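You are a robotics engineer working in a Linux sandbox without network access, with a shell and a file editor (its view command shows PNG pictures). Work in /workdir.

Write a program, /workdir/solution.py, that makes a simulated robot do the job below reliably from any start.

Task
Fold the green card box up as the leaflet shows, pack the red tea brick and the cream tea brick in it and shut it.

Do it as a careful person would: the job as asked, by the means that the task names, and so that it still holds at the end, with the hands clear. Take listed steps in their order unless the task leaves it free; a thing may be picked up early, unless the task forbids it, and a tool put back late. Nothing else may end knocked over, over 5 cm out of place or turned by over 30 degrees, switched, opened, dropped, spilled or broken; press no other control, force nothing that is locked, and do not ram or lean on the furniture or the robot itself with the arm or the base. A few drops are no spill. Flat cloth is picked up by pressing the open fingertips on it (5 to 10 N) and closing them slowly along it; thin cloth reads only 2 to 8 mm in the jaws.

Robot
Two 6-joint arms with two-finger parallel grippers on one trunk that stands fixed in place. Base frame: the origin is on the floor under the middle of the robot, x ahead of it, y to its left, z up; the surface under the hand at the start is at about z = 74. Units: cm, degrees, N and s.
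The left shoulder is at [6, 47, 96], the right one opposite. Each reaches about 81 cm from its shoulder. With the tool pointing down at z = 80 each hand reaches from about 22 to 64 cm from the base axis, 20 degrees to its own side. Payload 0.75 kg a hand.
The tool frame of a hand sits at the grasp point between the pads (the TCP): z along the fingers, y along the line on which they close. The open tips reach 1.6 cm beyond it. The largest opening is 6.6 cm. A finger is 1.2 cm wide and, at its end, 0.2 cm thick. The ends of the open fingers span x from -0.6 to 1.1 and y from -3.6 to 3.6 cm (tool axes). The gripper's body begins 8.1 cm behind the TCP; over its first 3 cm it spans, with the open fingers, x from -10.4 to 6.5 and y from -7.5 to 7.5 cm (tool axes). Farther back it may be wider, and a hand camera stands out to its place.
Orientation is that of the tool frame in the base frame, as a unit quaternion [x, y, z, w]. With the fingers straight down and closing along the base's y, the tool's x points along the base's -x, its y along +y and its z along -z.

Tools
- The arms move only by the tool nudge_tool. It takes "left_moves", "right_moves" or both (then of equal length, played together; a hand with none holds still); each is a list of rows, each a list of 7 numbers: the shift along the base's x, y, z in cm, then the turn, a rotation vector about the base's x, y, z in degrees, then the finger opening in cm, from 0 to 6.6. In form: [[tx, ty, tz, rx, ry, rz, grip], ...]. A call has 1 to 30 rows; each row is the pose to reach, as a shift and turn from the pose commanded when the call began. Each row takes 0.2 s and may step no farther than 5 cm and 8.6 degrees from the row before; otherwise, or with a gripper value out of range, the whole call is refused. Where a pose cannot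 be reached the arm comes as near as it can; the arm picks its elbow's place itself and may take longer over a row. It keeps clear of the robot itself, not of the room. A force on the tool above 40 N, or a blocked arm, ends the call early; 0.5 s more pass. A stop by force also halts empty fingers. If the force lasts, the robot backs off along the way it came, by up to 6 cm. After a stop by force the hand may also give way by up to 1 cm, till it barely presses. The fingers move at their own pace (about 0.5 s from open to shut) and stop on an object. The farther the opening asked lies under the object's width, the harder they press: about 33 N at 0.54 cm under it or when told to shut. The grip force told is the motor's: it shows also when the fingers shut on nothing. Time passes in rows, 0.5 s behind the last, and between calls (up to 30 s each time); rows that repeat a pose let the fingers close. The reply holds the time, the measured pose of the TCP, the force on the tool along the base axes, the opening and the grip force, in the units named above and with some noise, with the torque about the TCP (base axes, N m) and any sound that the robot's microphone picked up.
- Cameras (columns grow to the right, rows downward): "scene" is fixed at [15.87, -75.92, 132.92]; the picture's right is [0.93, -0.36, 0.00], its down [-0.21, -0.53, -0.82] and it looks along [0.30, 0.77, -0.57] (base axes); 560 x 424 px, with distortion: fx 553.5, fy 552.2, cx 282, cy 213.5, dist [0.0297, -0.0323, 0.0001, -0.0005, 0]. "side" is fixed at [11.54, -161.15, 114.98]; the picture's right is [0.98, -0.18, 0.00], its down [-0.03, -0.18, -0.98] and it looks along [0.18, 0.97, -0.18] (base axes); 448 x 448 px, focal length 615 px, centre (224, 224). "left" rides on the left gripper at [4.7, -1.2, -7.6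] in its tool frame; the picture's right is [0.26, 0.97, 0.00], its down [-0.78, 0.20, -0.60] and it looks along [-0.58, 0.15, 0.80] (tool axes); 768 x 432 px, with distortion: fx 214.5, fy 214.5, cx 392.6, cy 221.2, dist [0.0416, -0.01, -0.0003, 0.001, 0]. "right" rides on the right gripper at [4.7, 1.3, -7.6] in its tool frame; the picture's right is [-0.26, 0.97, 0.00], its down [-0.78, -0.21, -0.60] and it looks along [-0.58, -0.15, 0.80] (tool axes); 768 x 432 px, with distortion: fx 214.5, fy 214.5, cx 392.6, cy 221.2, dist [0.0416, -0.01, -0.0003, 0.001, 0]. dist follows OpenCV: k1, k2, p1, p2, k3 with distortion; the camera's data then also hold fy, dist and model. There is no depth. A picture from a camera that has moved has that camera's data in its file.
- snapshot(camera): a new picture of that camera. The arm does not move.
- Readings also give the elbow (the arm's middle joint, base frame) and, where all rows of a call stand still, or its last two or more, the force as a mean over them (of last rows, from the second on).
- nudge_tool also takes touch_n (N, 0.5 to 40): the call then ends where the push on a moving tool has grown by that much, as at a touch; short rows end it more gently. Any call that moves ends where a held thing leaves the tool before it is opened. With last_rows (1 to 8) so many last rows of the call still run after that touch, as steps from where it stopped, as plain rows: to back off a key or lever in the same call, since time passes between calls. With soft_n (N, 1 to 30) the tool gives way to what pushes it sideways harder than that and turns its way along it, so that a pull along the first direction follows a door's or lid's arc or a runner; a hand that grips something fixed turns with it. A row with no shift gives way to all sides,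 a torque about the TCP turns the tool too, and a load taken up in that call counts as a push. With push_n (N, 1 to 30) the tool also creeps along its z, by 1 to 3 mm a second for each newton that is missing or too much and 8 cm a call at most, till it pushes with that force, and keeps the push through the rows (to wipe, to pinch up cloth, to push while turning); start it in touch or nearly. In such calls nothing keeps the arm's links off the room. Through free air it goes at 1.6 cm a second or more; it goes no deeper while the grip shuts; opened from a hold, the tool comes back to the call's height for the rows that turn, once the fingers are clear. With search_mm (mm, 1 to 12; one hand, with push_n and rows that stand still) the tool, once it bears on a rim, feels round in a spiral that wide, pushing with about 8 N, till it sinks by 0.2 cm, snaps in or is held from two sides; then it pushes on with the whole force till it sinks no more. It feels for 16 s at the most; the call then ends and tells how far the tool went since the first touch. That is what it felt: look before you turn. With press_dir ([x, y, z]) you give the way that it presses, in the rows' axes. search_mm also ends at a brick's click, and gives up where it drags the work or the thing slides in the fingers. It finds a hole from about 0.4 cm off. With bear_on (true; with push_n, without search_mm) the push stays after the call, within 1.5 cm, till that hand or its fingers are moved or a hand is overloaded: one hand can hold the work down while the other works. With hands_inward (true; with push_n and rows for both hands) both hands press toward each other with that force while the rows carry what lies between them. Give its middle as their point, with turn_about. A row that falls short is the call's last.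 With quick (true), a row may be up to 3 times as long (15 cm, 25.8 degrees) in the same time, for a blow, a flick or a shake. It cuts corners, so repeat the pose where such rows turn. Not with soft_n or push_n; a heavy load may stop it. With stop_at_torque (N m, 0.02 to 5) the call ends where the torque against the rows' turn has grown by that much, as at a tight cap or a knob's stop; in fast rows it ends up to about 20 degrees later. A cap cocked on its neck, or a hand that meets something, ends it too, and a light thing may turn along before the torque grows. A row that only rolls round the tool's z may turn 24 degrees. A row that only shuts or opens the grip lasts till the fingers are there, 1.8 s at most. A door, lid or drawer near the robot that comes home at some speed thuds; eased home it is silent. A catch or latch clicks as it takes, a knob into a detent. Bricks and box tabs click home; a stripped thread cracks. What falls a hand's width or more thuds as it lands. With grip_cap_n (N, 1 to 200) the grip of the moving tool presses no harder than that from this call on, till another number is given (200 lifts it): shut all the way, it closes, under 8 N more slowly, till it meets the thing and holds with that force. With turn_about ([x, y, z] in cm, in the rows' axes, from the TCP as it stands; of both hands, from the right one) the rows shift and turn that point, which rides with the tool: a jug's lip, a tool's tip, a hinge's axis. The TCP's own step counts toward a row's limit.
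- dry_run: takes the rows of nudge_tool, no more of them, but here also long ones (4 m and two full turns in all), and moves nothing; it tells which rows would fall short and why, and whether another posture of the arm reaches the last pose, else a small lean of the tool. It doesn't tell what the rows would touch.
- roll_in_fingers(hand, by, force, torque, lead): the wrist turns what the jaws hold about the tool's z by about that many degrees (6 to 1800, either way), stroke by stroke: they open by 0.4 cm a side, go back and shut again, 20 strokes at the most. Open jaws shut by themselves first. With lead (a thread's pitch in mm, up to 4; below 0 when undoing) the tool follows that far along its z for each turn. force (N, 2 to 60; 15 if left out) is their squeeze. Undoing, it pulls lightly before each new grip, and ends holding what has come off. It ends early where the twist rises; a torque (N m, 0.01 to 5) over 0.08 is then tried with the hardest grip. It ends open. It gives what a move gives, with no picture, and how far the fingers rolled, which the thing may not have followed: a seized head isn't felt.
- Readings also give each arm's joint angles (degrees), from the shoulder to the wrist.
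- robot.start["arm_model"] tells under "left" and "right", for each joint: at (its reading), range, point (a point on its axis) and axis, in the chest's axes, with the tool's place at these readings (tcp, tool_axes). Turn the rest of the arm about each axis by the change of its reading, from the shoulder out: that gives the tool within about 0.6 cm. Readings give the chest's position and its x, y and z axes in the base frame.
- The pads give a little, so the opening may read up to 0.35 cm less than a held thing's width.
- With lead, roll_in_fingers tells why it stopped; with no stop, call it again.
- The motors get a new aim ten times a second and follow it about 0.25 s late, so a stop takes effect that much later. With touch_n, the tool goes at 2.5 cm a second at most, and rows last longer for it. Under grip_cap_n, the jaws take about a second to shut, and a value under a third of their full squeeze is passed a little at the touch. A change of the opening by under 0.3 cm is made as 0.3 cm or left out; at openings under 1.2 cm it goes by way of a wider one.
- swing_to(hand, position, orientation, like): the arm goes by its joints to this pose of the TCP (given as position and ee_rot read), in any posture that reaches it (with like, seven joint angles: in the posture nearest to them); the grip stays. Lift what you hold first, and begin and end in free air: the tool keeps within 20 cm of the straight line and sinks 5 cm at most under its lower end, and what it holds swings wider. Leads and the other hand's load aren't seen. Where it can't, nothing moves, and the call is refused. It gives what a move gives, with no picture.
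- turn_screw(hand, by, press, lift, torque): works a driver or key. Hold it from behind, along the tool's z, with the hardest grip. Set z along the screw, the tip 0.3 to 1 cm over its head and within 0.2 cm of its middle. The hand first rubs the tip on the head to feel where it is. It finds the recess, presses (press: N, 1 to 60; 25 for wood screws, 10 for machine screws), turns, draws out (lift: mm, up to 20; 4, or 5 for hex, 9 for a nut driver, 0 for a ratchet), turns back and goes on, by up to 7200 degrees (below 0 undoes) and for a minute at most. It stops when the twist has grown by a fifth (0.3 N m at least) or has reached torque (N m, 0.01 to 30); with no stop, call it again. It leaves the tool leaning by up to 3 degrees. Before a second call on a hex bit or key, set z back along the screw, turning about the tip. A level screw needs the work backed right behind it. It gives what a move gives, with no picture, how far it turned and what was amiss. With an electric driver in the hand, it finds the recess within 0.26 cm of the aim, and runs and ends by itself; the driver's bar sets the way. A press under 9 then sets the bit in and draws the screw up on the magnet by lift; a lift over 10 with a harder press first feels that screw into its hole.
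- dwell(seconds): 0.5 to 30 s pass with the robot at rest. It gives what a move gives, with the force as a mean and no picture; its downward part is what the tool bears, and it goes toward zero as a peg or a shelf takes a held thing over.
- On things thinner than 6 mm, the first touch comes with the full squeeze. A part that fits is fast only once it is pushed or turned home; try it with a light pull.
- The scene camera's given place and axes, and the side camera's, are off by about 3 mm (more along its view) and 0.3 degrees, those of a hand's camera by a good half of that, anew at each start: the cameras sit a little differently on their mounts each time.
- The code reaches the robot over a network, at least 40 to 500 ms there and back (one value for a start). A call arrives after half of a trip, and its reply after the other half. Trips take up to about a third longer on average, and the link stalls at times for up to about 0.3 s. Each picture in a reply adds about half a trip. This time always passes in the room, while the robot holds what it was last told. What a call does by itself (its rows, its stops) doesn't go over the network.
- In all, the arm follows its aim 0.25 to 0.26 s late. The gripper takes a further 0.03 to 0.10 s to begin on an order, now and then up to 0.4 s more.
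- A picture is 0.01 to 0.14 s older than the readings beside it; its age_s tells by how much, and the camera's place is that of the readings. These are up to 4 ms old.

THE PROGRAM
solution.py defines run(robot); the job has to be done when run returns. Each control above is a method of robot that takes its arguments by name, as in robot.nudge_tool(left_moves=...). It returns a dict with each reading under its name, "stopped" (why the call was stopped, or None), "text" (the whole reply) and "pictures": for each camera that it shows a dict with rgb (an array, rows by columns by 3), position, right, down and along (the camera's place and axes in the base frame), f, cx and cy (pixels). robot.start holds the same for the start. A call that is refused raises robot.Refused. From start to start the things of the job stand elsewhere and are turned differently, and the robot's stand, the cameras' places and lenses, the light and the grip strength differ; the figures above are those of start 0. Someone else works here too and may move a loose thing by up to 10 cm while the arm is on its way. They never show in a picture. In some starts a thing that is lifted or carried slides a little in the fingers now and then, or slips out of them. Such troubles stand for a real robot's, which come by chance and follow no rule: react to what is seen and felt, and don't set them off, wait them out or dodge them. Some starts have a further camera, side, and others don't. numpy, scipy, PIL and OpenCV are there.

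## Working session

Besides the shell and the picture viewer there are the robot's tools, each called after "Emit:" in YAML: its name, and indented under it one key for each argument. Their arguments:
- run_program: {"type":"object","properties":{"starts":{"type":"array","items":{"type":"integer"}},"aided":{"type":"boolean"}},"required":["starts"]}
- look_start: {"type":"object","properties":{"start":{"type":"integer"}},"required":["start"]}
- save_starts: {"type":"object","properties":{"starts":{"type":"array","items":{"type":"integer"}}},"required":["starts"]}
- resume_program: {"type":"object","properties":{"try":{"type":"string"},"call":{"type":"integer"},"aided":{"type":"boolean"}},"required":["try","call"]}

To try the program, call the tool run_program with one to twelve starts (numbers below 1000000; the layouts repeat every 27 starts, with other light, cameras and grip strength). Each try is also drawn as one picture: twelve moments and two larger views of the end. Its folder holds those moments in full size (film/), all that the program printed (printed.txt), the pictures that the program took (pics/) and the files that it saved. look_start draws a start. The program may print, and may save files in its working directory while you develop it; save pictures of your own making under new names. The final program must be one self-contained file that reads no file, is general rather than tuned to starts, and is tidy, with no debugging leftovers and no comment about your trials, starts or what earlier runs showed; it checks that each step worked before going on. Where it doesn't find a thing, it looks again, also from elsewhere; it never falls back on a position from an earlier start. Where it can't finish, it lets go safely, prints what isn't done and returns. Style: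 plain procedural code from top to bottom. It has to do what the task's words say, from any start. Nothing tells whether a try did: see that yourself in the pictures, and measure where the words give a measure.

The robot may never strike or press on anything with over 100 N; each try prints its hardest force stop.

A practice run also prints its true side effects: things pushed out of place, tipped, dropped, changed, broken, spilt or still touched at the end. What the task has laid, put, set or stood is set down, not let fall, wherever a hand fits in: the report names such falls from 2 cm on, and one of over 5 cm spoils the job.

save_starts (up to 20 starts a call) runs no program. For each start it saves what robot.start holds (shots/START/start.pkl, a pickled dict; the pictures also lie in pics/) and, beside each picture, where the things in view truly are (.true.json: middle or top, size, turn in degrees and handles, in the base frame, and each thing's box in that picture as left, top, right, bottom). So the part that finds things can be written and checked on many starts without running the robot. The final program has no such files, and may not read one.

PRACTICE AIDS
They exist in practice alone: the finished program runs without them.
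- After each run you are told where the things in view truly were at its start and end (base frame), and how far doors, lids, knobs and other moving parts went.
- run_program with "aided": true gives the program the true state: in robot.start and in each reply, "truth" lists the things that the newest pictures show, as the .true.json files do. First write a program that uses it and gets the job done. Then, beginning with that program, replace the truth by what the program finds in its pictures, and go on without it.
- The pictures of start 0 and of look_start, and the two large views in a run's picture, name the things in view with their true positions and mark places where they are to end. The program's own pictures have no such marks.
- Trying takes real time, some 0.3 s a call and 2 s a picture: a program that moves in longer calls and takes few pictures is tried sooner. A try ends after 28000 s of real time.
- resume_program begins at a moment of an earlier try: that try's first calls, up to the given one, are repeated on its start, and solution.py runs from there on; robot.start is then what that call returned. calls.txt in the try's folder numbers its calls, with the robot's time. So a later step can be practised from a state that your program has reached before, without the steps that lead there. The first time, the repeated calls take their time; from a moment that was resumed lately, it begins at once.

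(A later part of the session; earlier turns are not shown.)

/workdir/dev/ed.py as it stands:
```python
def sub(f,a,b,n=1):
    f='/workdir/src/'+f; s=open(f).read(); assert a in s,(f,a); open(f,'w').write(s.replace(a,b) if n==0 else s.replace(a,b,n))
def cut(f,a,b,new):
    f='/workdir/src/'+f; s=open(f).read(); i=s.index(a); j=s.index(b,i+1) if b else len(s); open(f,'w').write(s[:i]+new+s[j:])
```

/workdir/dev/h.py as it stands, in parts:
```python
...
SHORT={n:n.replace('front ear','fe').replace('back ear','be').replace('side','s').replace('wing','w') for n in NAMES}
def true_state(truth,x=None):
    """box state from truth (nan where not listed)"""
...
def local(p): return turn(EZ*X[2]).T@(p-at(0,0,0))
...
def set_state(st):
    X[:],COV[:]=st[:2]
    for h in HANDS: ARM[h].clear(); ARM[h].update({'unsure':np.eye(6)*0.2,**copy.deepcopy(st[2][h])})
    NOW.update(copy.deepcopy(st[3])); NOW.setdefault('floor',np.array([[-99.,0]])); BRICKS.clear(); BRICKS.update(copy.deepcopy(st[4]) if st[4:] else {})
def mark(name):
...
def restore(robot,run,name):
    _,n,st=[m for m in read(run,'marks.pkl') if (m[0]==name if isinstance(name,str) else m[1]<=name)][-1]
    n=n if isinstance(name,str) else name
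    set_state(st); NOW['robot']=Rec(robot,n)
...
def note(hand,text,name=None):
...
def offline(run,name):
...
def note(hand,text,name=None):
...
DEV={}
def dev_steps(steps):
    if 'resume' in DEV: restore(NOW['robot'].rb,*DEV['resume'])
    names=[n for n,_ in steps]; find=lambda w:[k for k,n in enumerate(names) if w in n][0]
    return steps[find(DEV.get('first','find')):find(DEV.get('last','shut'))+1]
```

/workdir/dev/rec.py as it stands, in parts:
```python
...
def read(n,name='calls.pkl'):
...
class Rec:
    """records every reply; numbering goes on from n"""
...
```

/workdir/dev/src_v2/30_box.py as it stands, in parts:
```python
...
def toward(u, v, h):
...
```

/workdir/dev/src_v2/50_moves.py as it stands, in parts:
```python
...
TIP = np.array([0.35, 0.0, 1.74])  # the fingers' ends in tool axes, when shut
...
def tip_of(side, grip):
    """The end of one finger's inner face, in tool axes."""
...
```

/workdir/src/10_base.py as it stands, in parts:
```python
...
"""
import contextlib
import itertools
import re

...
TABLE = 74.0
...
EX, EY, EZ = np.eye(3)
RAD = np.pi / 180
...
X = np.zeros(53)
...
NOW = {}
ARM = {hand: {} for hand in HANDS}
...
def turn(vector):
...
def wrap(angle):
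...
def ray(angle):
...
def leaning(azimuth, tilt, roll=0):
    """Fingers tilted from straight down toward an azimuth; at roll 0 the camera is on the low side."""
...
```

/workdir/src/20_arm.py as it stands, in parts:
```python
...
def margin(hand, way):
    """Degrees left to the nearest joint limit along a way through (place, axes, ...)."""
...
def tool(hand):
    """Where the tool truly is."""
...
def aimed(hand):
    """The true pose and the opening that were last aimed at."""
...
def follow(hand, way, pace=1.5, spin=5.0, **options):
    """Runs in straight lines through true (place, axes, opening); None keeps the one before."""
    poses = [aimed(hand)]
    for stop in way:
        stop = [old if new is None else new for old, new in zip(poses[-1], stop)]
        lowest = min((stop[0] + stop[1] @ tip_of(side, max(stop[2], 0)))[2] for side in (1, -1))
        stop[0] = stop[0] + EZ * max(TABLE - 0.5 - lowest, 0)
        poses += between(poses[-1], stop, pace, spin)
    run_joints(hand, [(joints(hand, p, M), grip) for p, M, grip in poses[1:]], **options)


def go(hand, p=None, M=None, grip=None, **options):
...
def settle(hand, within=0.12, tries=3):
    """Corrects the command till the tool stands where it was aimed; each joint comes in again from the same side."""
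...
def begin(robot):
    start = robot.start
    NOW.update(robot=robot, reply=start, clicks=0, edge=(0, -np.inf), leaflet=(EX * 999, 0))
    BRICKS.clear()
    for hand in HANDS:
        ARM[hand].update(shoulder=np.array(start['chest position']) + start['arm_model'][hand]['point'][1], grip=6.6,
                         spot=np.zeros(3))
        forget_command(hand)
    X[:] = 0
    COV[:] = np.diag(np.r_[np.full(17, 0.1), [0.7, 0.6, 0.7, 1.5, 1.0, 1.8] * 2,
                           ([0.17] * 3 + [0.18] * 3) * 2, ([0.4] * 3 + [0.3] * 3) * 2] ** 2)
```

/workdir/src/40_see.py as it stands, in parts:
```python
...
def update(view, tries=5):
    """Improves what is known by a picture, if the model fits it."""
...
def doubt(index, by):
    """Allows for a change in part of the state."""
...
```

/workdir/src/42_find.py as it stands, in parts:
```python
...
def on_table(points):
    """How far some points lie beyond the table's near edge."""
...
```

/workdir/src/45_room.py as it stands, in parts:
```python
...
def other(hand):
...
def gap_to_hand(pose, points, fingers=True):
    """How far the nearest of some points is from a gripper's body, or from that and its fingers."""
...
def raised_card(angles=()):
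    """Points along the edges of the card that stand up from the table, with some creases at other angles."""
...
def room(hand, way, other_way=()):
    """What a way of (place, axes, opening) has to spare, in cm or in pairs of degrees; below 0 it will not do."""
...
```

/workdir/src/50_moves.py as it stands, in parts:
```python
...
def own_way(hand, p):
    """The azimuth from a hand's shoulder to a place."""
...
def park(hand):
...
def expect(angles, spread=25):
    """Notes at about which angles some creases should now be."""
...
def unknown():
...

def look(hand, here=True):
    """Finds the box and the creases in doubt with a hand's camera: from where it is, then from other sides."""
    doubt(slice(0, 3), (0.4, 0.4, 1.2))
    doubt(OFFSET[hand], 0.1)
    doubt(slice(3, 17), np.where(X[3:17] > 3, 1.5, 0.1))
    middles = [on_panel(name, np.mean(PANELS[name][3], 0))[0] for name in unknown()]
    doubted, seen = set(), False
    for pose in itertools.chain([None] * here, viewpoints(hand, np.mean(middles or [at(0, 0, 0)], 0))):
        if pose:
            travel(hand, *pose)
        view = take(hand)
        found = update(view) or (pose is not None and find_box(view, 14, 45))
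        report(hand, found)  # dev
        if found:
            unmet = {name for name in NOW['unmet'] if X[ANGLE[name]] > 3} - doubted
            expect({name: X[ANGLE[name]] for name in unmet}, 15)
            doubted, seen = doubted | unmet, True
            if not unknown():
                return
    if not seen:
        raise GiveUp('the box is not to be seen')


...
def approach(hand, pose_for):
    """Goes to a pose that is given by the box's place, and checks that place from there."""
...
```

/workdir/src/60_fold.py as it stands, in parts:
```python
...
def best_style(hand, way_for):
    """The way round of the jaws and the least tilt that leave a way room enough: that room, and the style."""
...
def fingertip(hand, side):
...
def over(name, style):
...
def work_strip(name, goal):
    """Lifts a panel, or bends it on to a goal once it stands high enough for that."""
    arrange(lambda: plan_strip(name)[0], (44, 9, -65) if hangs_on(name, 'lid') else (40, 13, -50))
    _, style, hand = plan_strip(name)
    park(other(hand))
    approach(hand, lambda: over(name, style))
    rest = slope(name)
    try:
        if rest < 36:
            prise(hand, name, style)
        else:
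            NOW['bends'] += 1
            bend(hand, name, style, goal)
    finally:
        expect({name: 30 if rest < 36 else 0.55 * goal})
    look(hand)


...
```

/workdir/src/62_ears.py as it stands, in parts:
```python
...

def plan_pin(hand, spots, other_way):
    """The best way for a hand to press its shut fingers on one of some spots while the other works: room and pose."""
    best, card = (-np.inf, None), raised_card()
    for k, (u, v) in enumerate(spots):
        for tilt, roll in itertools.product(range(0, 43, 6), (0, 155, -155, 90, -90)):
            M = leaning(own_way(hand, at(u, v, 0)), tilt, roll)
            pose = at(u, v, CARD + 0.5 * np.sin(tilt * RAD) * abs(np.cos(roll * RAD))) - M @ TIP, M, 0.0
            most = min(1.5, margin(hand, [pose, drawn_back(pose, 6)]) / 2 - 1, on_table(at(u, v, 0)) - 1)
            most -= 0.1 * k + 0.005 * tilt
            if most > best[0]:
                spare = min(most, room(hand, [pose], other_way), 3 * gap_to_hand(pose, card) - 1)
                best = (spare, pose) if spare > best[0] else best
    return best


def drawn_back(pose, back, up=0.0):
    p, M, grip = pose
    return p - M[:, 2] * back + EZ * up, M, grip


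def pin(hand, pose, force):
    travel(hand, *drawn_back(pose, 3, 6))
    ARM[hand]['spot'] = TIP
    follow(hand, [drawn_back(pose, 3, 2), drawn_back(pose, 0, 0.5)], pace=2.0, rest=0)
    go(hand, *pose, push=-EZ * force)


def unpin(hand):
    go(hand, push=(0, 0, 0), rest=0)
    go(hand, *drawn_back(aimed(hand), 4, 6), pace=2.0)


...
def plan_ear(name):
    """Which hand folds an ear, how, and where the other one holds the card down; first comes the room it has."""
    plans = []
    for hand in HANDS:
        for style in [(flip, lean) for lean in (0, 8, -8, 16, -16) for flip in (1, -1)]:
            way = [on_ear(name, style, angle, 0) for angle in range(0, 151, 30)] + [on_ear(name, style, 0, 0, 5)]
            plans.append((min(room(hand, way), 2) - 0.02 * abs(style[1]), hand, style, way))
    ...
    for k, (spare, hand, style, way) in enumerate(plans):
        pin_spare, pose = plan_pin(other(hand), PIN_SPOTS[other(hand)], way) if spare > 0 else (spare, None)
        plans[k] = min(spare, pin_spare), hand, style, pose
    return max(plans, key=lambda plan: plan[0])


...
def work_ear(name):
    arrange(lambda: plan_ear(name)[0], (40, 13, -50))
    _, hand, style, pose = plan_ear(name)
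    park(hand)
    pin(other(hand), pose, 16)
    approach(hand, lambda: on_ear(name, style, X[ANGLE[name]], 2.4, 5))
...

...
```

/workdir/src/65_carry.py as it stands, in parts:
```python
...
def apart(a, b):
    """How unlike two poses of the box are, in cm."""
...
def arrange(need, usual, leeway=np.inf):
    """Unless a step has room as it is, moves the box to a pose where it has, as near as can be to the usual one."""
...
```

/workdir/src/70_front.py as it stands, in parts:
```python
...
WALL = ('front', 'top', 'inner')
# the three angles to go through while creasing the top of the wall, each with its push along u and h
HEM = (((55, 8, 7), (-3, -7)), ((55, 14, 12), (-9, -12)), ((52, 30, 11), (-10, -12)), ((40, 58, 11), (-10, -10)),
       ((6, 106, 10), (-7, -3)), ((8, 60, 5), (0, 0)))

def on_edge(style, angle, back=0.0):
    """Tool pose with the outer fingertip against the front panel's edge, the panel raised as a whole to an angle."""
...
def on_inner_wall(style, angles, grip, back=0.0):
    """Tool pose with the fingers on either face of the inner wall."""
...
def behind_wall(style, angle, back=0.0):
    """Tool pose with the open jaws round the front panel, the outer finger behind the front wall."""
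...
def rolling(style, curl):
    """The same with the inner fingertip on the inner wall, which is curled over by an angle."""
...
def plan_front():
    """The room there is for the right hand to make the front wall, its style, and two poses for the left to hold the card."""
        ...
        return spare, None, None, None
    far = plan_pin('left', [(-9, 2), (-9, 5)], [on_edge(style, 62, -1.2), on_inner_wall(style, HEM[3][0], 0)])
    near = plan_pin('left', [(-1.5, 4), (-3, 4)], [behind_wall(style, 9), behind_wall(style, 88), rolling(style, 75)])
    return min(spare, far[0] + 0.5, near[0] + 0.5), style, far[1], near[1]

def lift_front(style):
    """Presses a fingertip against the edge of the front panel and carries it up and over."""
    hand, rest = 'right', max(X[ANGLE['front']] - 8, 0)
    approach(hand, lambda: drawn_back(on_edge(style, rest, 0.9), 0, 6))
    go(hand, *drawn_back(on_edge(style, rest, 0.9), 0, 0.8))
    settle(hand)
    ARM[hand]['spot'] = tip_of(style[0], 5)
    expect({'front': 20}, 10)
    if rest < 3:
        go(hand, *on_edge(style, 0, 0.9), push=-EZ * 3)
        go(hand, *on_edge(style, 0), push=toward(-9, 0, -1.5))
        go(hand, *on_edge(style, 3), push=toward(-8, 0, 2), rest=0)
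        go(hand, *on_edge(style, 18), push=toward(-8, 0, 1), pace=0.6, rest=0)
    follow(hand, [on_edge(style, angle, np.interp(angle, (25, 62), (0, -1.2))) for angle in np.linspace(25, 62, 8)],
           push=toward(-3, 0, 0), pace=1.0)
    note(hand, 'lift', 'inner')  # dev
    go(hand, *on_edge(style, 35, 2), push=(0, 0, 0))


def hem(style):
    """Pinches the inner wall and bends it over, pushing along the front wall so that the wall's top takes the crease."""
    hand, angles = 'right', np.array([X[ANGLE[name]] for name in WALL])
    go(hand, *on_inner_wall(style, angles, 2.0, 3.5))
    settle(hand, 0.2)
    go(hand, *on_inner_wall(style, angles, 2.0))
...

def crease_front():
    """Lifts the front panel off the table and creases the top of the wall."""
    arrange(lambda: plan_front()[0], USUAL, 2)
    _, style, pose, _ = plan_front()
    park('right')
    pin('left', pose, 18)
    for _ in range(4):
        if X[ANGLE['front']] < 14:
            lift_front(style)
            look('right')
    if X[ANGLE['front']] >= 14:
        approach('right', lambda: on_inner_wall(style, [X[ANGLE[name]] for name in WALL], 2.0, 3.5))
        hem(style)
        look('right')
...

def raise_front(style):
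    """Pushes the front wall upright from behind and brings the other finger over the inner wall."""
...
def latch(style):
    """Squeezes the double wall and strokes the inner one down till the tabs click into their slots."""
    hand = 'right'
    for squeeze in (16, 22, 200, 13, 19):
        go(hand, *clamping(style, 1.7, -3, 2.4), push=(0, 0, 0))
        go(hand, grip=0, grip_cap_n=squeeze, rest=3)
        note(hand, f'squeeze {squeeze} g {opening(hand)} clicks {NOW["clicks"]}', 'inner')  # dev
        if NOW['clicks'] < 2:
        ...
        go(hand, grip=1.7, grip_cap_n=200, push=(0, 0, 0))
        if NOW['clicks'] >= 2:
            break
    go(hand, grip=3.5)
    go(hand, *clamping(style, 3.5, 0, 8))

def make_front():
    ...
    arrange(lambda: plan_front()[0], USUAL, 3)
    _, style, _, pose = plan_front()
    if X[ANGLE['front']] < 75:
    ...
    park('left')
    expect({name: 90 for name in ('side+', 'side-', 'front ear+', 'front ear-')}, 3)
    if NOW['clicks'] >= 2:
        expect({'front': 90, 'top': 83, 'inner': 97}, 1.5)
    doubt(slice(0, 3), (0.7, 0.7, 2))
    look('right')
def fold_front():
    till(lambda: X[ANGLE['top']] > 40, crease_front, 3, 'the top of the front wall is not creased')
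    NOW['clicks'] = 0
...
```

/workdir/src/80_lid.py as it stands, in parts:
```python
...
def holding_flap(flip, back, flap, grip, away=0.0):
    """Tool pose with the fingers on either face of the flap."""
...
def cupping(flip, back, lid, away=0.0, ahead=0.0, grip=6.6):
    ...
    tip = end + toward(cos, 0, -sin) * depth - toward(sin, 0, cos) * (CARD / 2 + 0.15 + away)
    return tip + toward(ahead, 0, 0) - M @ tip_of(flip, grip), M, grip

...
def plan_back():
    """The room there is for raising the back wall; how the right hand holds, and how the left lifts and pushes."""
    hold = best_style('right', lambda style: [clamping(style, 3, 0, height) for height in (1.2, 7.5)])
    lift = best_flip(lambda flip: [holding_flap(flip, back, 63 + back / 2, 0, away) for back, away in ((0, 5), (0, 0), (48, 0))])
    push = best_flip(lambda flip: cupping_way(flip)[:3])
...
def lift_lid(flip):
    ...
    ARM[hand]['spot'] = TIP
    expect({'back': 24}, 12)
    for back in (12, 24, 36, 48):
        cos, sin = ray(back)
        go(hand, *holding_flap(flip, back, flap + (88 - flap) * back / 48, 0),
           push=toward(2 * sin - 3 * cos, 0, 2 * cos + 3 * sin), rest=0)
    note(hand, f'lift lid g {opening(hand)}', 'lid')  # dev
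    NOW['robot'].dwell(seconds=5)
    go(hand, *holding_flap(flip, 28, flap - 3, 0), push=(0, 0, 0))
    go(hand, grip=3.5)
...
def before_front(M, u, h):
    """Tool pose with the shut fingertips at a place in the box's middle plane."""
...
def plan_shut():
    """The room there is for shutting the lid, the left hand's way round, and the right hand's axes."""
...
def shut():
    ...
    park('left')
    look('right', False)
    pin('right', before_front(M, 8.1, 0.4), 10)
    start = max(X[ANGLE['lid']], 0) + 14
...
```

```bash
cd /workdir; cat > dev/trace.py <<'E'
import sys; sys.path.insert(0,'/workdir/dev')
import h; from h import *
# trace.py RUN hand first last : fingertips after each move
run,hand,a,b=sys.argv[1],sys.argv[2],int(sys.argv[3]),int(sys.argv[4])
for name,n,st in read(run,'marks.pkl'):
    if a<=n<=b and not isinstance(name,str):
        set_state(st); r=NOW['reply']; B=turn(EZ*X[2]).T; p,M=tool(hand); am=aimed(hand)
        print(n,'tips',local(fingertip(hand,1)),local(fingertip(hand,-1)),'miss',B@(p-am[0]),'push',(B@ARM[hand]['push']).round(0),'F',(B@r[hand+'_ft_force']).round(0),'g',r[hand+'_grip_width'],(r['stopped'] or '')[:30])
E
python dev/trace.py 72_0 right 323 367
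```

```text
323 tips [11.87 -0.05  2.09] [16.78 -0.05  0.78] miss [ 0.09 -0.04 -0.17] push [0. 0. 0.] F [ 1. -6.  1.] g 5.09 
324 tips [11.67  0.14  2.38] [16.58  0.14  1.06] miss [-0.11  0.14  0.12] push [0. 0. 0.] F [-1. -3.  1.] g 5.09 
325 tips [11.65 -0.15  2.14] [16.56 -0.14  0.82] miss [-0.13 -0.14 -0.12] push [0. 0. 0.] F [-0. -5.  1.] g 5.09 
326 tips [11.77  0.07  2.39] [16.68  0.08  1.08] miss [-0.01  0.07  0.13] push [0. 0. 0.] F [ 1. -7.  2.] g 5.09 
327 tips [11.84 -0.19  1.26] [16.73 -0.21 -0.05] miss [ 0.05 -0.18 -0.2 ] push [ 0.  0. -3.] F [ 0. -1.  5.] g 5.07 
328 tips [10.55 -0.14  1.36] [15.54 -0.16 -0.01] miss [-0.28 -0.14 -0.13] push [-9. -0. -2.] F [ 7. -4. -1.] g 5.18 
329 tips [10.52 -0.12  1.85] [15.51 -0.13  0.49] miss [-0.3  -0.11 -0.09] push [-8.  0.  2.] F [ 7. -2. -3.] g 5.17 
330 tips [10.21  0.16  4.59] [15.2   0.15  3.23] miss [-0.19  0.14  0.37] push [-8.  0.  1.] F [ 6.  2. -2.] g 5.17 
331 tips [ 4.72 -0.06  8.44] [ 9.62 -0.    7.07] miss [-0.9  -0.04  0.21] push [-3.  0.  0.] F [ 1. -2. -2.] g 5.09 
333 tips [11.35 -0.08  7.44] [16.27 -0.09  6.12] miss [ 0.43 -0.08 -0.23] push [0. 0. 0.] F [-1.  6. -1.] g 5.09 
335 tips [11.84 -0.18  2.25] [16.77 -0.2   0.96] miss [ 0.06 -0.19  0.01] push [0. 0. 0.] F [-0. -2.  2.] g 5.09 
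336 tips [11.79  0.16  2.39] [16.7   0.15  1.07] miss [0.01 0.15 0.13] push [0. 0. 0.] F [-0.  1.  1.] g 5.09 
337 tips [11.67  0.    2.36] [16.58  0.03  1.02] miss [-0.1   0.02  0.09] push [0. 0. 0.] F [-0.  2.  1.] g 5.09 
338 tips [11.85 -0.11  2.23] [16.76 -0.11  0.9 ] miss [ 0.07 -0.12 -0.04] push [0. 0. 0.] F [0. 2. 1.] g 5.09 
339 tips [11.88 -0.36  1.27] [16.77 -0.39 -0.05] miss [ 0.09 -0.36 -0.19] push [ 0.  0. -3.] F [-0. -4.  7.] g 5.06 
340 tips [10.53 -0.39  1.38] [15.53 -0.44  0.02] miss [-0.3 -0.4 -0.1] push [-9.  0. -1.] F [ 7. -5. -1.] g 5.18 
341 tips [10.52 -0.29  1.71] [15.51 -0.33  0.36] miss [-0.3  -0.3  -0.23] push [-8.  0.  2.] F [ 5. -2. -2.] g 5.18 
342 tips [10.31 -0.15  4.1 ] [15.3  -0.17  2.73] miss [-0.09 -0.15 -0.12] push [-8.  0.  1.] F [ 7. -2. -2.] g 5.17 
343 tips [ 4.65 -0.39  7.83] [ 9.56 -0.36  6.49] miss [-0.97 -0.36 -0.38] push [-3. -0.  0.] F [ 1. -2. -1.] g 5.09 
345 tips [11.36 -0.05  7.32] [16.27 -0.09  5.98] miss [ 0.44 -0.07 -0.37] push [0. 0. 0.] F [-1.  7. -2.] g 5.09 
347 tips [11.96  0.02  2.25] [16.87  0.01  0.93] miss [ 0.18  0.01 -0.01] push [0. 0. 0.] F [-0. -3.  1.] g 5.09 
348 tips [11.83 -0.11  2.1 ] [16.75 -0.12  0.8 ] miss [ 0.05 -0.12 -0.15] push [0. 0. 0.] F [-0. -7.  2.] g 5.09 
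349 tips [11.74  0.15  2.32] [16.66  0.14  1.01] miss [-0.04  0.15  0.06] push [0. 0. 0.] F [-1. -6.  2.] g 5.09 
350 tips [11.76 -0.04  2.26] [16.68 -0.05  0.95] miss [-0.02 -0.04  0.01] push [0. 0. 0.] F [ 1. -6.  2.] g 5.09 
351 tips [11.67 -0.21  1.3 ] [16.54 -0.21 -0.04] miss [-0.12 -0.2  -0.17] push [ 0.  0. -3.] F [ 0. -5.  9.] g 5.06 
352 tips [10.53 -0.19  1.42] [15.53 -0.21  0.06] miss [-0.3  -0.18 -0.06] push [-9. -0. -2.] F [ 7. -8.  0.] g 5.18 
353 tips [10.53 -0.06  1.82] [15.52 -0.07  0.46] miss [-0.29 -0.05 -0.13] push [-8.  0.  2.] F [ 6. -1. -3.] g 5.18 
354 tips [ 8.12 -0.17  4.52] [13.02 -0.03  3.13] miss [-2.3  -0.1   0.29] push [-8.  0.  1.] F [-1.  3. -3.] g 5.09 
355 tips [ 4.53 -0.31  8.16] [ 9.43 -0.24  6.78] miss [-1.08 -0.26 -0.08] push [-3. -0.  0.] F [ 1. -1. -2.] g 5.09 
357 tips [10.89 -0.02  7.64] [15.79 -0.05  6.27] miss [-0.02 -0.03 -0.06] push [0. 0. 0.] F [-1.  8. -2.] g 5.09 
359 tips [11.61 -0.06  2.4 ] [16.52 -0.07  1.07] miss [-0.17 -0.06  0.13] push [0. 0. 0.] F [ 0. -5.  1.] g 5.09 
360 tips [11.84  0.03  2.16] [16.76  0.05  0.85] miss [ 0.06  0.04 -0.1 ] push [0. 0. 0.] F [-0. -6.  2.] g 5.09 
361 tips [11.82  0.    2.36] [16.74  0.02  1.04] miss [0.05 0.01 0.09] push [0. 0. 0.] F [-0. -6.  0.] g 5.09 
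362 tips [11.83 -0.25  1.31] [16.72 -0.27 -0.01] miss [ 0.05 -0.24 -0.15] push [ 0.  0. -3.] F [ 1. -5.  8.] g 5.06 
363 tips [10.58 -0.17  1.49] [15.57 -0.2   0.09] miss [-0.24 -0.16 -0.01] push [-9.  0. -2.] F [ 7. -6.  1.] g 5.18 
364 tips [10.59 -0.03  1.89] [15.59 -0.03  0.52] miss [-0.22 -0.02 -0.06] push [-8.  0.  2.] F [ 6.  2. -3.] g 5.18 
365 tips [10.21  0.25  4.56] [15.2   0.23  3.2 ] miss [-0.19  0.22  0.34] push [-8.  0.  1.] F [ 6.  2. -2.] g 5.17 
366 tips [ 5.73 -0.01  8.4 ] [10.65 -0.02  7.06] miss [ 0.11 -0.01  0.19] push [-3. -0.  0.] F [ 3. -2. -2.] g 5.1 
```

```bash
cd /workdir && python dev/trace.py 72_20 left 546 556; python dev/trace.py 72_20 left 581 584;  python dev/trace.py 72_20 left 604 609; python - <<'E'
import sys; sys.path.insert(0,'dev')
from h import *
c=read('72_20')
print(c[583][2]['text'][:900])
offline('72_20',582); print(X[:3]); print(np.array(c[583][1]['left_moves']).round(1))
E
python dev/show.py 72_20 left 580 582 604 630 -s 0.7
```

```text
546 tips [-25.78   0.02   0.75] [-22.99   0.04   1.85] miss [-0.03  0.04 -0.25] push [0. 0. 0.] F [-3. -2.  3.] g 3.0 
547 tips [-24.34   0.07   1.32] [-24.15   0.07   1.4 ] miss [ 0.1   0.08 -0.19] push [0. 0. 0.] F [-2. -3.  2.] g 0.2 
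548 tips [-23.65   0.02   5.07] [-23.45   0.02   5.08] miss [-0.01  0.02 -0.07] push [-3. -0.  3.] F [ 2.  0. -4.] g 0.2 
549 tips [-22.02   0.21   8.74] [-21.82   0.22   8.7 ] miss [0.07 0.2  0.26] push [-2.  0.  3.] F [-1. -3. -1.] g 0.2 
550 tips [-19.8    0.14  11.78] [-19.62   0.14  11.69] miss [0.1  0.13 0.37] push [-1.  0.  3.] F [-4. -3. -2.] g 0.2 
551 tips [-17.02   0.16  14.14] [-16.88   0.16  13.99] miss [0.16 0.15 0.36] push [-1. -0.  4.] F [-6. -3. -2.] g 0.2 
554 tips [-21.91   0.1    9.5 ] [-21.71   0.1    9.49] miss [-0.07  0.09 -0.07] push [0. 0. 0.] F [ 3.  5. -0.] g 0.2 
555 tips [-23.53   0.05   9.6 ] [-20.07   0.05   9.39] miss [-0.06  0.04 -0.07] push [0. 0. 0.] F [ 0. -1.  0.] g 3.47 
556 tips [-23.13   0.06  14.63] [-19.67   0.06  14.43] miss [ 0.04  0.06 -0.03] push [0. 0. 0.] F [-0.  0. -3.] g 3.47 
581 tips [-31.34  -0.07   8.02] [-25.37  -0.09  10.8 ] miss [ 0.11 -0.09  0.07] push [0. 0. 0.] F [ 2.  3. -2.] g 6.59 
583 tips [-31.42  -0.2    0.05] [-25.51  -0.18   2.86] miss [0. 0. 0.] push [0. 0. 0.] F [-1. -1.  6.] g 6.55 stopped in row 7 (left hand): 
584 tips [-31.42  -0.21   0.06] [-25.5   -0.2    2.87] miss [ 0.01 -0.01  0.01] push [0. 0. 0.] F [ 0. -1.  4.] g 6.55 
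606 tips [-31.41   0.02   8.06] [-25.43  -0.01  10.84] miss [ 0.03 -0.01  0.07] push [0. 0. 0.] F [ 2.  4. -1.] g 6.59 
607 tips [-31.49   0.17   0.02] [-25.57   0.18   2.82] miss [-0.09  0.16  0.52] push [0. 0. 0.] F [-9. -8. 28.] g 6.55 
608 tips [-31.46   0.15   0.03] [-25.49   0.39   2.8 ] miss [0. 0. 0.] push [0. 0. 0.] F [-2.  0.  7.] g 6.59 stopped in row 3 (left hand): 
609 tips [-31.46   0.14   0.04] [-25.49   0.38   2.81] miss [-0.   -0.01  0.01] push [0. 0. 0.] F [-2.  0.  6.] g 6.59 
time_s: 1217.4
left_position: [36.98, 35.55, 77.13]
left_ee_rot: [-0.161, 0.96, -0.227, 0.022]
left_ft_force: [-1.6, 0.5, 5.7]
left_wrist_torque: [0.25, -0.02, 0.03]
left_grip_width: 6.55
left_finger_force: 0.0
left_joint angles: [5.7, 20.2, 0.0, 134.4, 59.7, 28.7, -29.5]
left_elbow: [21.92, 45.4, 122.1]
right_position: [46.84, 0.8, 76.55]
right_ee_rot: [0.962, 0.165, 0.218, 0.026]
right_ft_force: [1.4, 3.4, 1.3]
right_wrist_torque: [0.13, 0.1, 0.08]
right_grip_width: 0.86
right_finger_force: 33.0
right_joint angles: [55.7, 61.5, 0.0, 48.8, -24.3, 56.1, -132.4]
right_elbow: [22.49, -22.91, 105.12]
left joints allow a turn about the tool's z of: [140.0, -200.0]
chest position: [-0.03, -0.03, 96.0]
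chest axes: [[1.0, -0.0001, 0.0002], [0.0001, 1.0, 0.0001], [-0.0002, -0.0001, 1.0]]
stops so far: 1, the hardest at 47 N
stopped in row 7 (left hand): the force on the tool passed its limit at 
[ 45.74   8.1  -72.36]
[[-0.3 -0.  -2.3  0.1  1.5 -0.1  6.6]
 [-0.3 -0.1 -3.7  0.1  1.4 -0.1  6.6]
 [-0.3 -0.2 -5.1  0.1  1.4 -0.2  6.6]
 [-0.3 -0.2 -6.5  0.1  1.4 -0.2  6.6]
 [-0.3 -0.2 -7.9  0.1  1.3 -0.2  6.6]
 [ 0.4 -0.3 -9.  -0.   0.4 -0.1  6.6]
 [ 0.4 -0.3 -9.  -0.   0.4 -0.1  6.6]]
[580, 582, 604, 630]
```

```bash
cd /workdir && cat >> dev/h.py <<'E'

# ---- quiet logging: everything goes to log.txt in the try's folder when run on the robot
import builtins,os
_seen={}
def print(*a,**k):
    if 'robot' in NOW and hasattr(NOW['robot'],'rb') and not DEV.get('loud'):
        with open('log.txt','a') as f: builtins.print(*a,file=f,**k)
        if str(a[0]).startswith('Stopped'): builtins.print(*a)
    else: builtins.print(*a,**k)
def report(hand,found):
    tr=NOW['robot'].last.get('truth'); m,n=NOW['fit']; out=f"#{NOW['robot'].n} {hand[0]} {'' if found else 'MISS '}{m.sum():.0f}/{n.sum():.0f}"
    if NOW.get('unmet') and found: out+=' unmet '+','.join(SHORT[k] for k in NOW['unmet'])
    if unknown(): out+=' unk '+','.join(SHORT[k] for k in unknown())
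    s,t=true_state(tr) if tr else (X[:17].copy(),None)
    d=X[:17]-s; d[2]=wrap(d[2])
    if tr and np.abs((d[:3]-_seen.get('d',0))*[1,1,0.3]).max()>0.2: out+=f" d({d[0]:.1f},{d[1]:.1f},{d[2]:.1f})"; _seen['d']=d[:3]
    if apart(X[:3],_seen.get('pose',0))>0.7: out+=f" at({X[0]:.1f},{X[1]:.1f},{X[2]:.0f})"; _seen['pose']=X[:3].copy()
    for k in NAMES[1:]:
        now=np.array([s[ANGLE[k]],X[ANGLE[k]]])
        if not np.isnan(now[0]) and np.abs(now-_seen.get(k,0)).max()>2.5:
            out+=f" {SHORT[k]}={now[0]:.0f}"+(f"[{now[1]:.0f}]" if abs(now[0]-now[1])>2.5 else ''); _seen[k]=now
    if t and (t[0]>1 or t[1]>74.3): out+=f' tilt {t}'
    print(out)
E
python - <<'E'
import sys; sys.path.insert(0,'dev')
from h import *
offline('72_0',322)
style=plan_front()[1]; print(X[:3],style)
for pose in ((40,5,-55),(42,11,-55),(40,7,-55),(42,9,-55)):
  X[:3]=pose; sp,style=best_style('right',front_way); print(pose,round(sp,2),style)
  for name,way in (('edge62',[on_edge(style,62,-1.2)]),('edge50',[on_edge(style,50,-0.8)]),('hem3',[on_inner_wall(style,HEM[3][0],0)]),('hem4',[on_inner_wall(style,HEM[4][0],0)])):
    print('  ',name,[(s,round(plan_pin('left',[s],way)[0],1)) for s in ((-1.5,4),(-3,4),(-4.5,4),(-4.5,2),(-6,2),(-9,2))])
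E
```

```text
[ 40.31   4.92 -54.51] (-1, 18)
(40, 5, -55) 0.52 (-1, 18)
   edge62 [((-1.5, 4), 1.4), ((-3, 4), 1.5), ((-4.5, 4), np.float64(0.5)), ((-4.5, 2), 1.5), ((-6, 2), np.float64(-1.0)), ((-9, 2), 1.5)]
   edge50 [((-1.5, 4), 1.5), ((-3, 4), 1.5), ((-4.5, 4), np.float64(0.5)), ((-4.5, 2), 1.5), ((-6, 2), np.float64(-1.0)), ((-9, 2), 1.5)]
   hem3 [((-1.5, 4), np.float64(-1.3)), ((-3, 4), np.float64(-1.1)), ((-4.5, 4), np.float64(-1.0)), ((-4.5, 2), np.float64(-1.0)), ((-6, 2), np.float64(-1.0)), ((-9, 2), 1.4)]
   hem4 [((-1.5, 4), np.float64(-1.8)), ((-3, 4), np.float64(-2.5)), ((-4.5, 4), np.float64(-1.2)), ((-4.5, 2), np.float64(-2.0)), ((-6, 2), np.float64(-1.0)), ((-9, 2), np.float64(0.8))]
(42, 11, -55) -1.72 (-1, 32)
   edge62 [((-1.5, 4), 1.4), ((-3, 4), 1.5), ((-4.5, 4), np.float64(0.9)), ((-4.5, 2), 1.5), ((-6, 2), np.float64(-1.0)), ((-9, 2), 1.5)]
   edge50 [((-1.5, 4), 1.5), ((-3, 4), 1.5), ((-4.5, 4), np.float64(0.9)), ((-4.5, 2), 1.5), ((-6, 2), np.float64(-1.0)), ((-9, 2), 1.5)]
   hem3 [((-1.5, 4), np.float64(-0.8)), ((-3, 4), np.float64(-0.5)), ((-4.5, 4), np.float64(-0.1)), ((-4.5, 2), np.float64(-0.1)), ((-6, 2), np.float64(-1.0)), ((-9, 2), np.float64(1.3))]
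   hem4 [((-1.5, 4), np.float64(-2.4)), ((-3, 4), np.float64(-1.2)), ((-4.5, 4), np.float64(-1.0)), ((-4.5, 2), np.float64(-1.4)), ((-6, 2), np.float64(-1.2)), ((-9, 2), np.float64(0.8))]
(40, 7, -55) -0.03 (-1, 25)
   edge62 [((-1.5, 4), 1.4), ((-3, 4), 1.5), ((-4.5, 4), np.float64(0.6)), ((-4.5, 2), 1.5), ((-6, 2), np.float64(-1.0)), ((-9, 2), 1.5)]
   edge50 [((-1.5, 4), 1.5), ((-3, 4), 1.5), ((-4.5, 4), np.float64(0.6)), ((-4.5, 2), 1.5), ((-6, 2), np.float64(-1.0)), ((-9, 2), 1.5)]
   hem3 [((-1.5, 4), np.float64(-0.9)), ((-3, 4), np.float64(-1.0)), ((-4.5, 4), np.float64(-1.0)), ((-4.5, 2), np.float64(-1.0)), ((-6, 2), np.float64(-1.0)), ((-9, 2), 1.4)]
   hem4 [((-1.5, 4), np.float64(-2.5)), ((-3, 4), np.float64(-1.5)), ((-4.5, 4), np.float64(-1.2)), ((-4.5, 2), np.float64(-1.2)), ((-6, 2), np.float64(-1.0)), ((-9, 2), np.float64(0.6))]
(42, 9, -55) -0.65 (-1, 32)
   edge62 [((-1.5, 4), 1.4), ((-3, 4), 1.5), ((-4.5, 4), np.float64(0.8)), ((-4.5, 2), 1.5), ((-6, 2), np.float64(-1.0)), ((-9, 2), 1.5)]
   edge50 [((-1.5, 4), 1.5), ((-3, 4), 1.5), ((-4.5, 4), np.float64(0.8)), ((-4.5, 2), 1.5), ((-6, 2), np.float64(-1.0)), ((-9, 2), 1.5)]
   hem3 [((-1.5, 4), np.float64(-0.9)), ((-3, 4), np.float64(-0.6)), ((-4.5, 4), np.float64(-0.2)), ((-4.5, 2), np.float64(-0.2)), ((-6, 2), np.float64(-1.0)), ((-9, 2), 1.4)]
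   hem4 [((-1.5, 4), np.float64(-2.4)), ((-3, 4), np.float64(-1.1)), ((-4.5, 4), np.float64(-1.0)), ((-4.5, 2), np.float64(-1.3)), ((-6, 2), np.float64(-1.1)), ((-9, 2), 1.4)]
```

```bash
cd /workdir && cp -r src dev/src_v3 && python - <<'E'
import sys; sys.path.insert(0,'dev')
from ed import *
# pins follow the box
cut('62_ears.py','def plan_pin(','def drawn_back(','''def pinning(hand, u, v, tilt, roll):
    """Tool pose with the shut fingertips on a spot of the card."""
    M = leaning(own_way(hand, at(u, v, 0)), tilt, roll)
    return at(u, v, CARD + 0.5 * np.sin(tilt * RAD) * abs(np.cos(roll * RAD))) - M @ TIP, M, 0.0


def plan_pin(hand, spots, other_way):
    """The room a hand has for pressing on one of some spots while the other works, and what gives its pose there."""
    best, card = (-np.inf, None), raised_card()
    for k, (u, v) in enumerate(spots):
        for tilt, roll in itertools.product(range(0, 43, 6), (0, 155, -155, 90, -90)):
            pose_for = functools.partial(pinning, hand, u, v, tilt, roll)
            pose = pose_for()
            most = min(1.5, margin(hand, [pose, drawn_back(pose, 6)]) / 2 - 1, on_table(at(u, v, 0)) - 1)
            most -= 0.1 * k + 0.005 * tilt
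            if most > best[0]:
                spare = min(most, room(hand, [pose], other_way), 3 * gap_to_hand(pose, card) - 1)
                best = (spare, pose_for) if spare > best[0] else best
    return best


''')
cut('62_ears.py','def pin(','def unpin(','''def pin(hand, pose_for, force):
    approach(hand, lambda: drawn_back(pose_for(), 3, 6))
    ARM[hand]['spot'] = TIP
    follow(hand, [drawn_back(pose_for(), 3, 2), drawn_back(pose_for(), 0, 0.5)], pace=2.0, rest=0)
    go(hand, *pose_for(), push=-EZ * force)


''')
sub('62_ears.py',"pin_spare, pose = plan_pin","pin_spare, pose_for = plan_pin")
sub('62_ears.py',"hand, style, pose\n","hand, style, pose_for\n")
sub('62_ears.py',"_, hand, style, pose = plan_ear(name)","_, hand, style, pose_for = plan_ear(name)")
sub('62_ears.py',"pin(other(hand), pose, 16)","pin(other(hand), pose_for, 16)")
sub('10_base.py',"import contextlib\n","import contextlib\nimport functools\n")
sub('80_lid.py',"""    look('right', False)
    pin('right', before_front(M, 8.1, 0.4), 10)""","""    pin('right', lambda: before_front(M, 8.1, 0.4), 10)""")
# front
sub('70_front.py',"[on_edge(style, 62, -1.2), on_inner_wall(style, HEM[3][0], 0)])","[on_inner_wall(style, HEM[3][0], 0)])")
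sub('70_front.py',"[behind_wall(style, 9), behind_wall(style, 88), rolling(style, 75)])","[on_edge(style, 62, -1.2), behind_wall(style, 88), rolling(style, 75)])")
cut('70_front.py','def lift_front(','def hem(','''def lift_front(style):
    """Presses a fingertip against the edge of the front panel and carries it up and over."""
    hand, low = 'right', max(X[ANGLE['front']] - 9, 0)
    approach(hand, lambda: drawn_back(on_edge(style, low, 0.9), 0, 6))
    go(hand, *drawn_back(on_edge(style, low, 0.9), 0, 0.8))
    settle(hand)
    ARM[hand]['spot'] = tip_of(style[0], 5)
    expect({'front': 20}, 10)
    go(hand, *on_edge(style, low, 0.9), push=-EZ * 3 * (low == 0))
    go(hand, *on_edge(style, low), push=toward(-9, 0, -1.5))
    go(hand, *on_edge(style, low + 3), push=toward(-8, 0, 2), rest=0)
    go(hand, *on_edge(style, 18), push=toward(-8, 0, 1), pace=0.6, rest=0)
    follow(hand, [on_edge(style, angle, np.interp(angle, (25, 62), (0, -1.2))) for angle in np.linspace(25, 62, 8)],
           push=toward(-3, 0, 0), pace=1.0)
    note(hand, 'lift', 'inner')  # dev
    go(hand, *on_edge(style, 35, 2), push=(0, 0, 0))


''')
sub('70_front.py',"""    hand, angles = 'right', np.array([X[ANGLE[name]] for name in WALL])
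    go(hand, *on_inner_wall(style, angles, 2.0, 3.5))
""","""    hand = 'right'
    approach(hand, lambda: on_inner_wall(style, wall_angles(), 2.0, 3.5))
    angles = wall_angles()
    go(hand, *on_inner_wall(style, angles, 2.0, 3.5))
""")
sub('70_front.py',"def on_edge(",'''def wall_angles():
    return np.array([X[ANGLE[name]] for name in WALL])


def on_edge(''')
cut('70_front.py','def crease_front(','def raise_front(','''def crease_front():
    """Lifts the front panel off the table or, once it is off, creases the top of the wall."""
    arrange(lambda: plan_front()[0], USUAL, 2)
    _, style, far, near = plan_front()
    pose_for, step = (near, lift_front) if X[ANGLE['front']] < 14 else (far, hem)
    park('right')
    pin('left', pose_for, 18)
    step(style)
    unpin('left')
    look('right')


''')
sub('70_front.py',"_, style, _, pose = plan_front()","_, style, _, near = plan_front()")
sub('70_front.py',"pin('left', pose, 18)\n        raise","pin('left', near, 18)\n        raise")
sub('70_front.py',"crease_front, 3,","crease_front, 10,")
sub('70_front.py',"""    expect({name: 90 for name in ('side+', 'side-', 'front ear+', 'front ear-')}, 3)
    if NOW['clicks'] >= 2:
        expect({'front': 90, 'top': 83, 'inner': 97}, 1.5)
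""","""    if NOW['clicks'] >= 2:
        expect(LOCKED, 0.1)
        NOW['locked'] = set(LOCKED)
""")
sub('70_front.py',"# the three angles to go","LOCKED = {'front': 89.5, 'top': 83, 'inner': 97, 'side+': 89, 'side-': 89, 'front ear+': 90, 'front ear-': 90}\n# the three angles to go")
sub('20_arm.py',"clicks=0,","clicks=0, locked=set(),")
sub('50_moves.py',"""    doubt(slice(3, 17), np.where(X[3:17] > 3, 1.5, 0.1))
""","""    doubt([ANGLE[name] for name in springy()], 1.5)
""")
sub('50_moves.py',"unmet = {name for name in NOW['unmet'] if X[ANGLE[name]] > 3} - doubted","unmet = set(NOW['unmet']) & springy() - doubted")
sub('50_moves.py',"def look(hand",'''def springy():
    """The creases that are bent and free to move."""
    return {name for name in ANGLE if X[ANGLE[name]] > 3} - NOW['locked']


def look(hand''')
sub('20_arm.py',"TABLE - 0.5 - lowest","TABLE - 0.12 - lowest")
# lid
sub('80_lid.py',"""    return tip + toward(ahead, 0, 0) - M @ tip_of(flip, grip), M, grip""","""    tip[2] = max(tip[2], TABLE + 0.6 + grip * np.sin(lean * RAD))
    return tip + toward(ahead, 0, 0) - M @ tip_of(flip, grip), M, grip""")
sub('80_lid.py',"[holding_flap(flip, back, 63 + back / 2, 0, away) for back, away in ((0, 5), (0, 0), (48, 0))]","[holding_flap(flip, back, 68, 0, away) for back, away in ((0, 5), (0, 0), (62, 0))]")
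sub('80_lid.py',"""    for back in (12, 24, 36, 48):
        cos, sin = ray(back)
        go(hand, *holding_flap(flip, back, flap + (88 - flap) * back / 48, 0),
           push=toward(2 * sin - 3 * cos, 0, 2 * cos + 3 * sin), rest=0)""","""    for back in (12, 24, 36, 49, 62):
        cos, sin = ray(back)
        go(hand, *holding_flap(flip, back, flap, 0), push=toward(2 * sin - 3 * cos, 0, 2 * cos + 3 * sin), rest=0)""")
sub('80_lid.py',"holding_flap(flip, 28, flap - 3,","holding_flap(flip, 32, flap - 3,",0)
sub('80_lid.py',"expect({'back': 24}, 12)","expect({'back': 27}, 12)")
E
sed -i "s/    _,n,st=\[m for m in read(run,'marks.pkl') if (m\[0\]==name if isinstance(name,str) else m\[1\]<=name)\]\[-1\]\$/&/" dev/h.py
python - <<'E'
s=open('/workdir/dev/h.py').read()
s=s.replace("NOW.setdefault('floor',np.array([[-99.,0]]));","NOW.setdefault('floor',np.array([[-99.,0]])); NOW.setdefault('locked',set());")
s=s.replace("    if 'resume' in DEV: restore(NOW['robot'].rb,*DEV['resume'])\n","    if 'resume' in DEV: restore(NOW['robot'].rb,*DEV['resume'])\n    if 'then' in DEV: DEV['then']()\n")
open('/workdir/dev/h.py','w').write(s)
E
cat > solution.py <<'E'
import sys; sys.path.insert(0,'/workdir/dev')
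import h
def lock():
    h.expect(h.LOCKED,0.1); h.NOW['locked']=set(h.LOCKED)
def run(robot):
    h.DEV.update(resume=('72_20','raise the back wall'),first='back wall',then=lock)
    h.run(h.Rec(robot))
E
python - <<'E'
import sys; sys.path.insert(0,'/workdir/dev')
from h import *
offline('72_20','raise the back wall'); print(X[:3],plan_back())
for pose in ((44,8,-58),(44,9,-70),(42,9,-60),(46,8,-62),(44,6,-60),(42,7,-55)):
    X[:3]=pose; print(pose,np.round(plan_back()[0],2),plan_back()[1:],np.round(plan_shut()[0],2))
E
```

```text
[ 45.71   7.73 -71.79] (1.4, (1, 25), -1, -1)
(44, 8, -58) -0.53 ((1, 25), -1, -1) -0.25
(44, 9, -70) 1.4 ((1, 25), -1, -1) 1.52
(42, 9, -60) 0.11 ((1, 18), -1, -1) -0.29
(46, 8, -62) 0.41 ((1, 25), -1, -1) 1.26
(44, 6, -60) -0.28 ((1, 18), -1, -1) 0.47
(42, 7, -55) -2.48 ((1, 18), -1, -1) -2.46
```

```bash
cd /workdir && sed -i 's/^LID_POSE = .*/LID_POSE = (45, 8, -68)/' src/80_lid.py && grep -n "44, 9, -65" src/*.py && sed -i 's/(44, 9, -65) if/LID_POSE if/' src/60_fold.py
```

```text
src/60_fold.py:151:    arrange(lambda: plan_strip(name)[0], (44, 9, -65) if hangs_on(name, 'lid') else (40, 13, -50))
```

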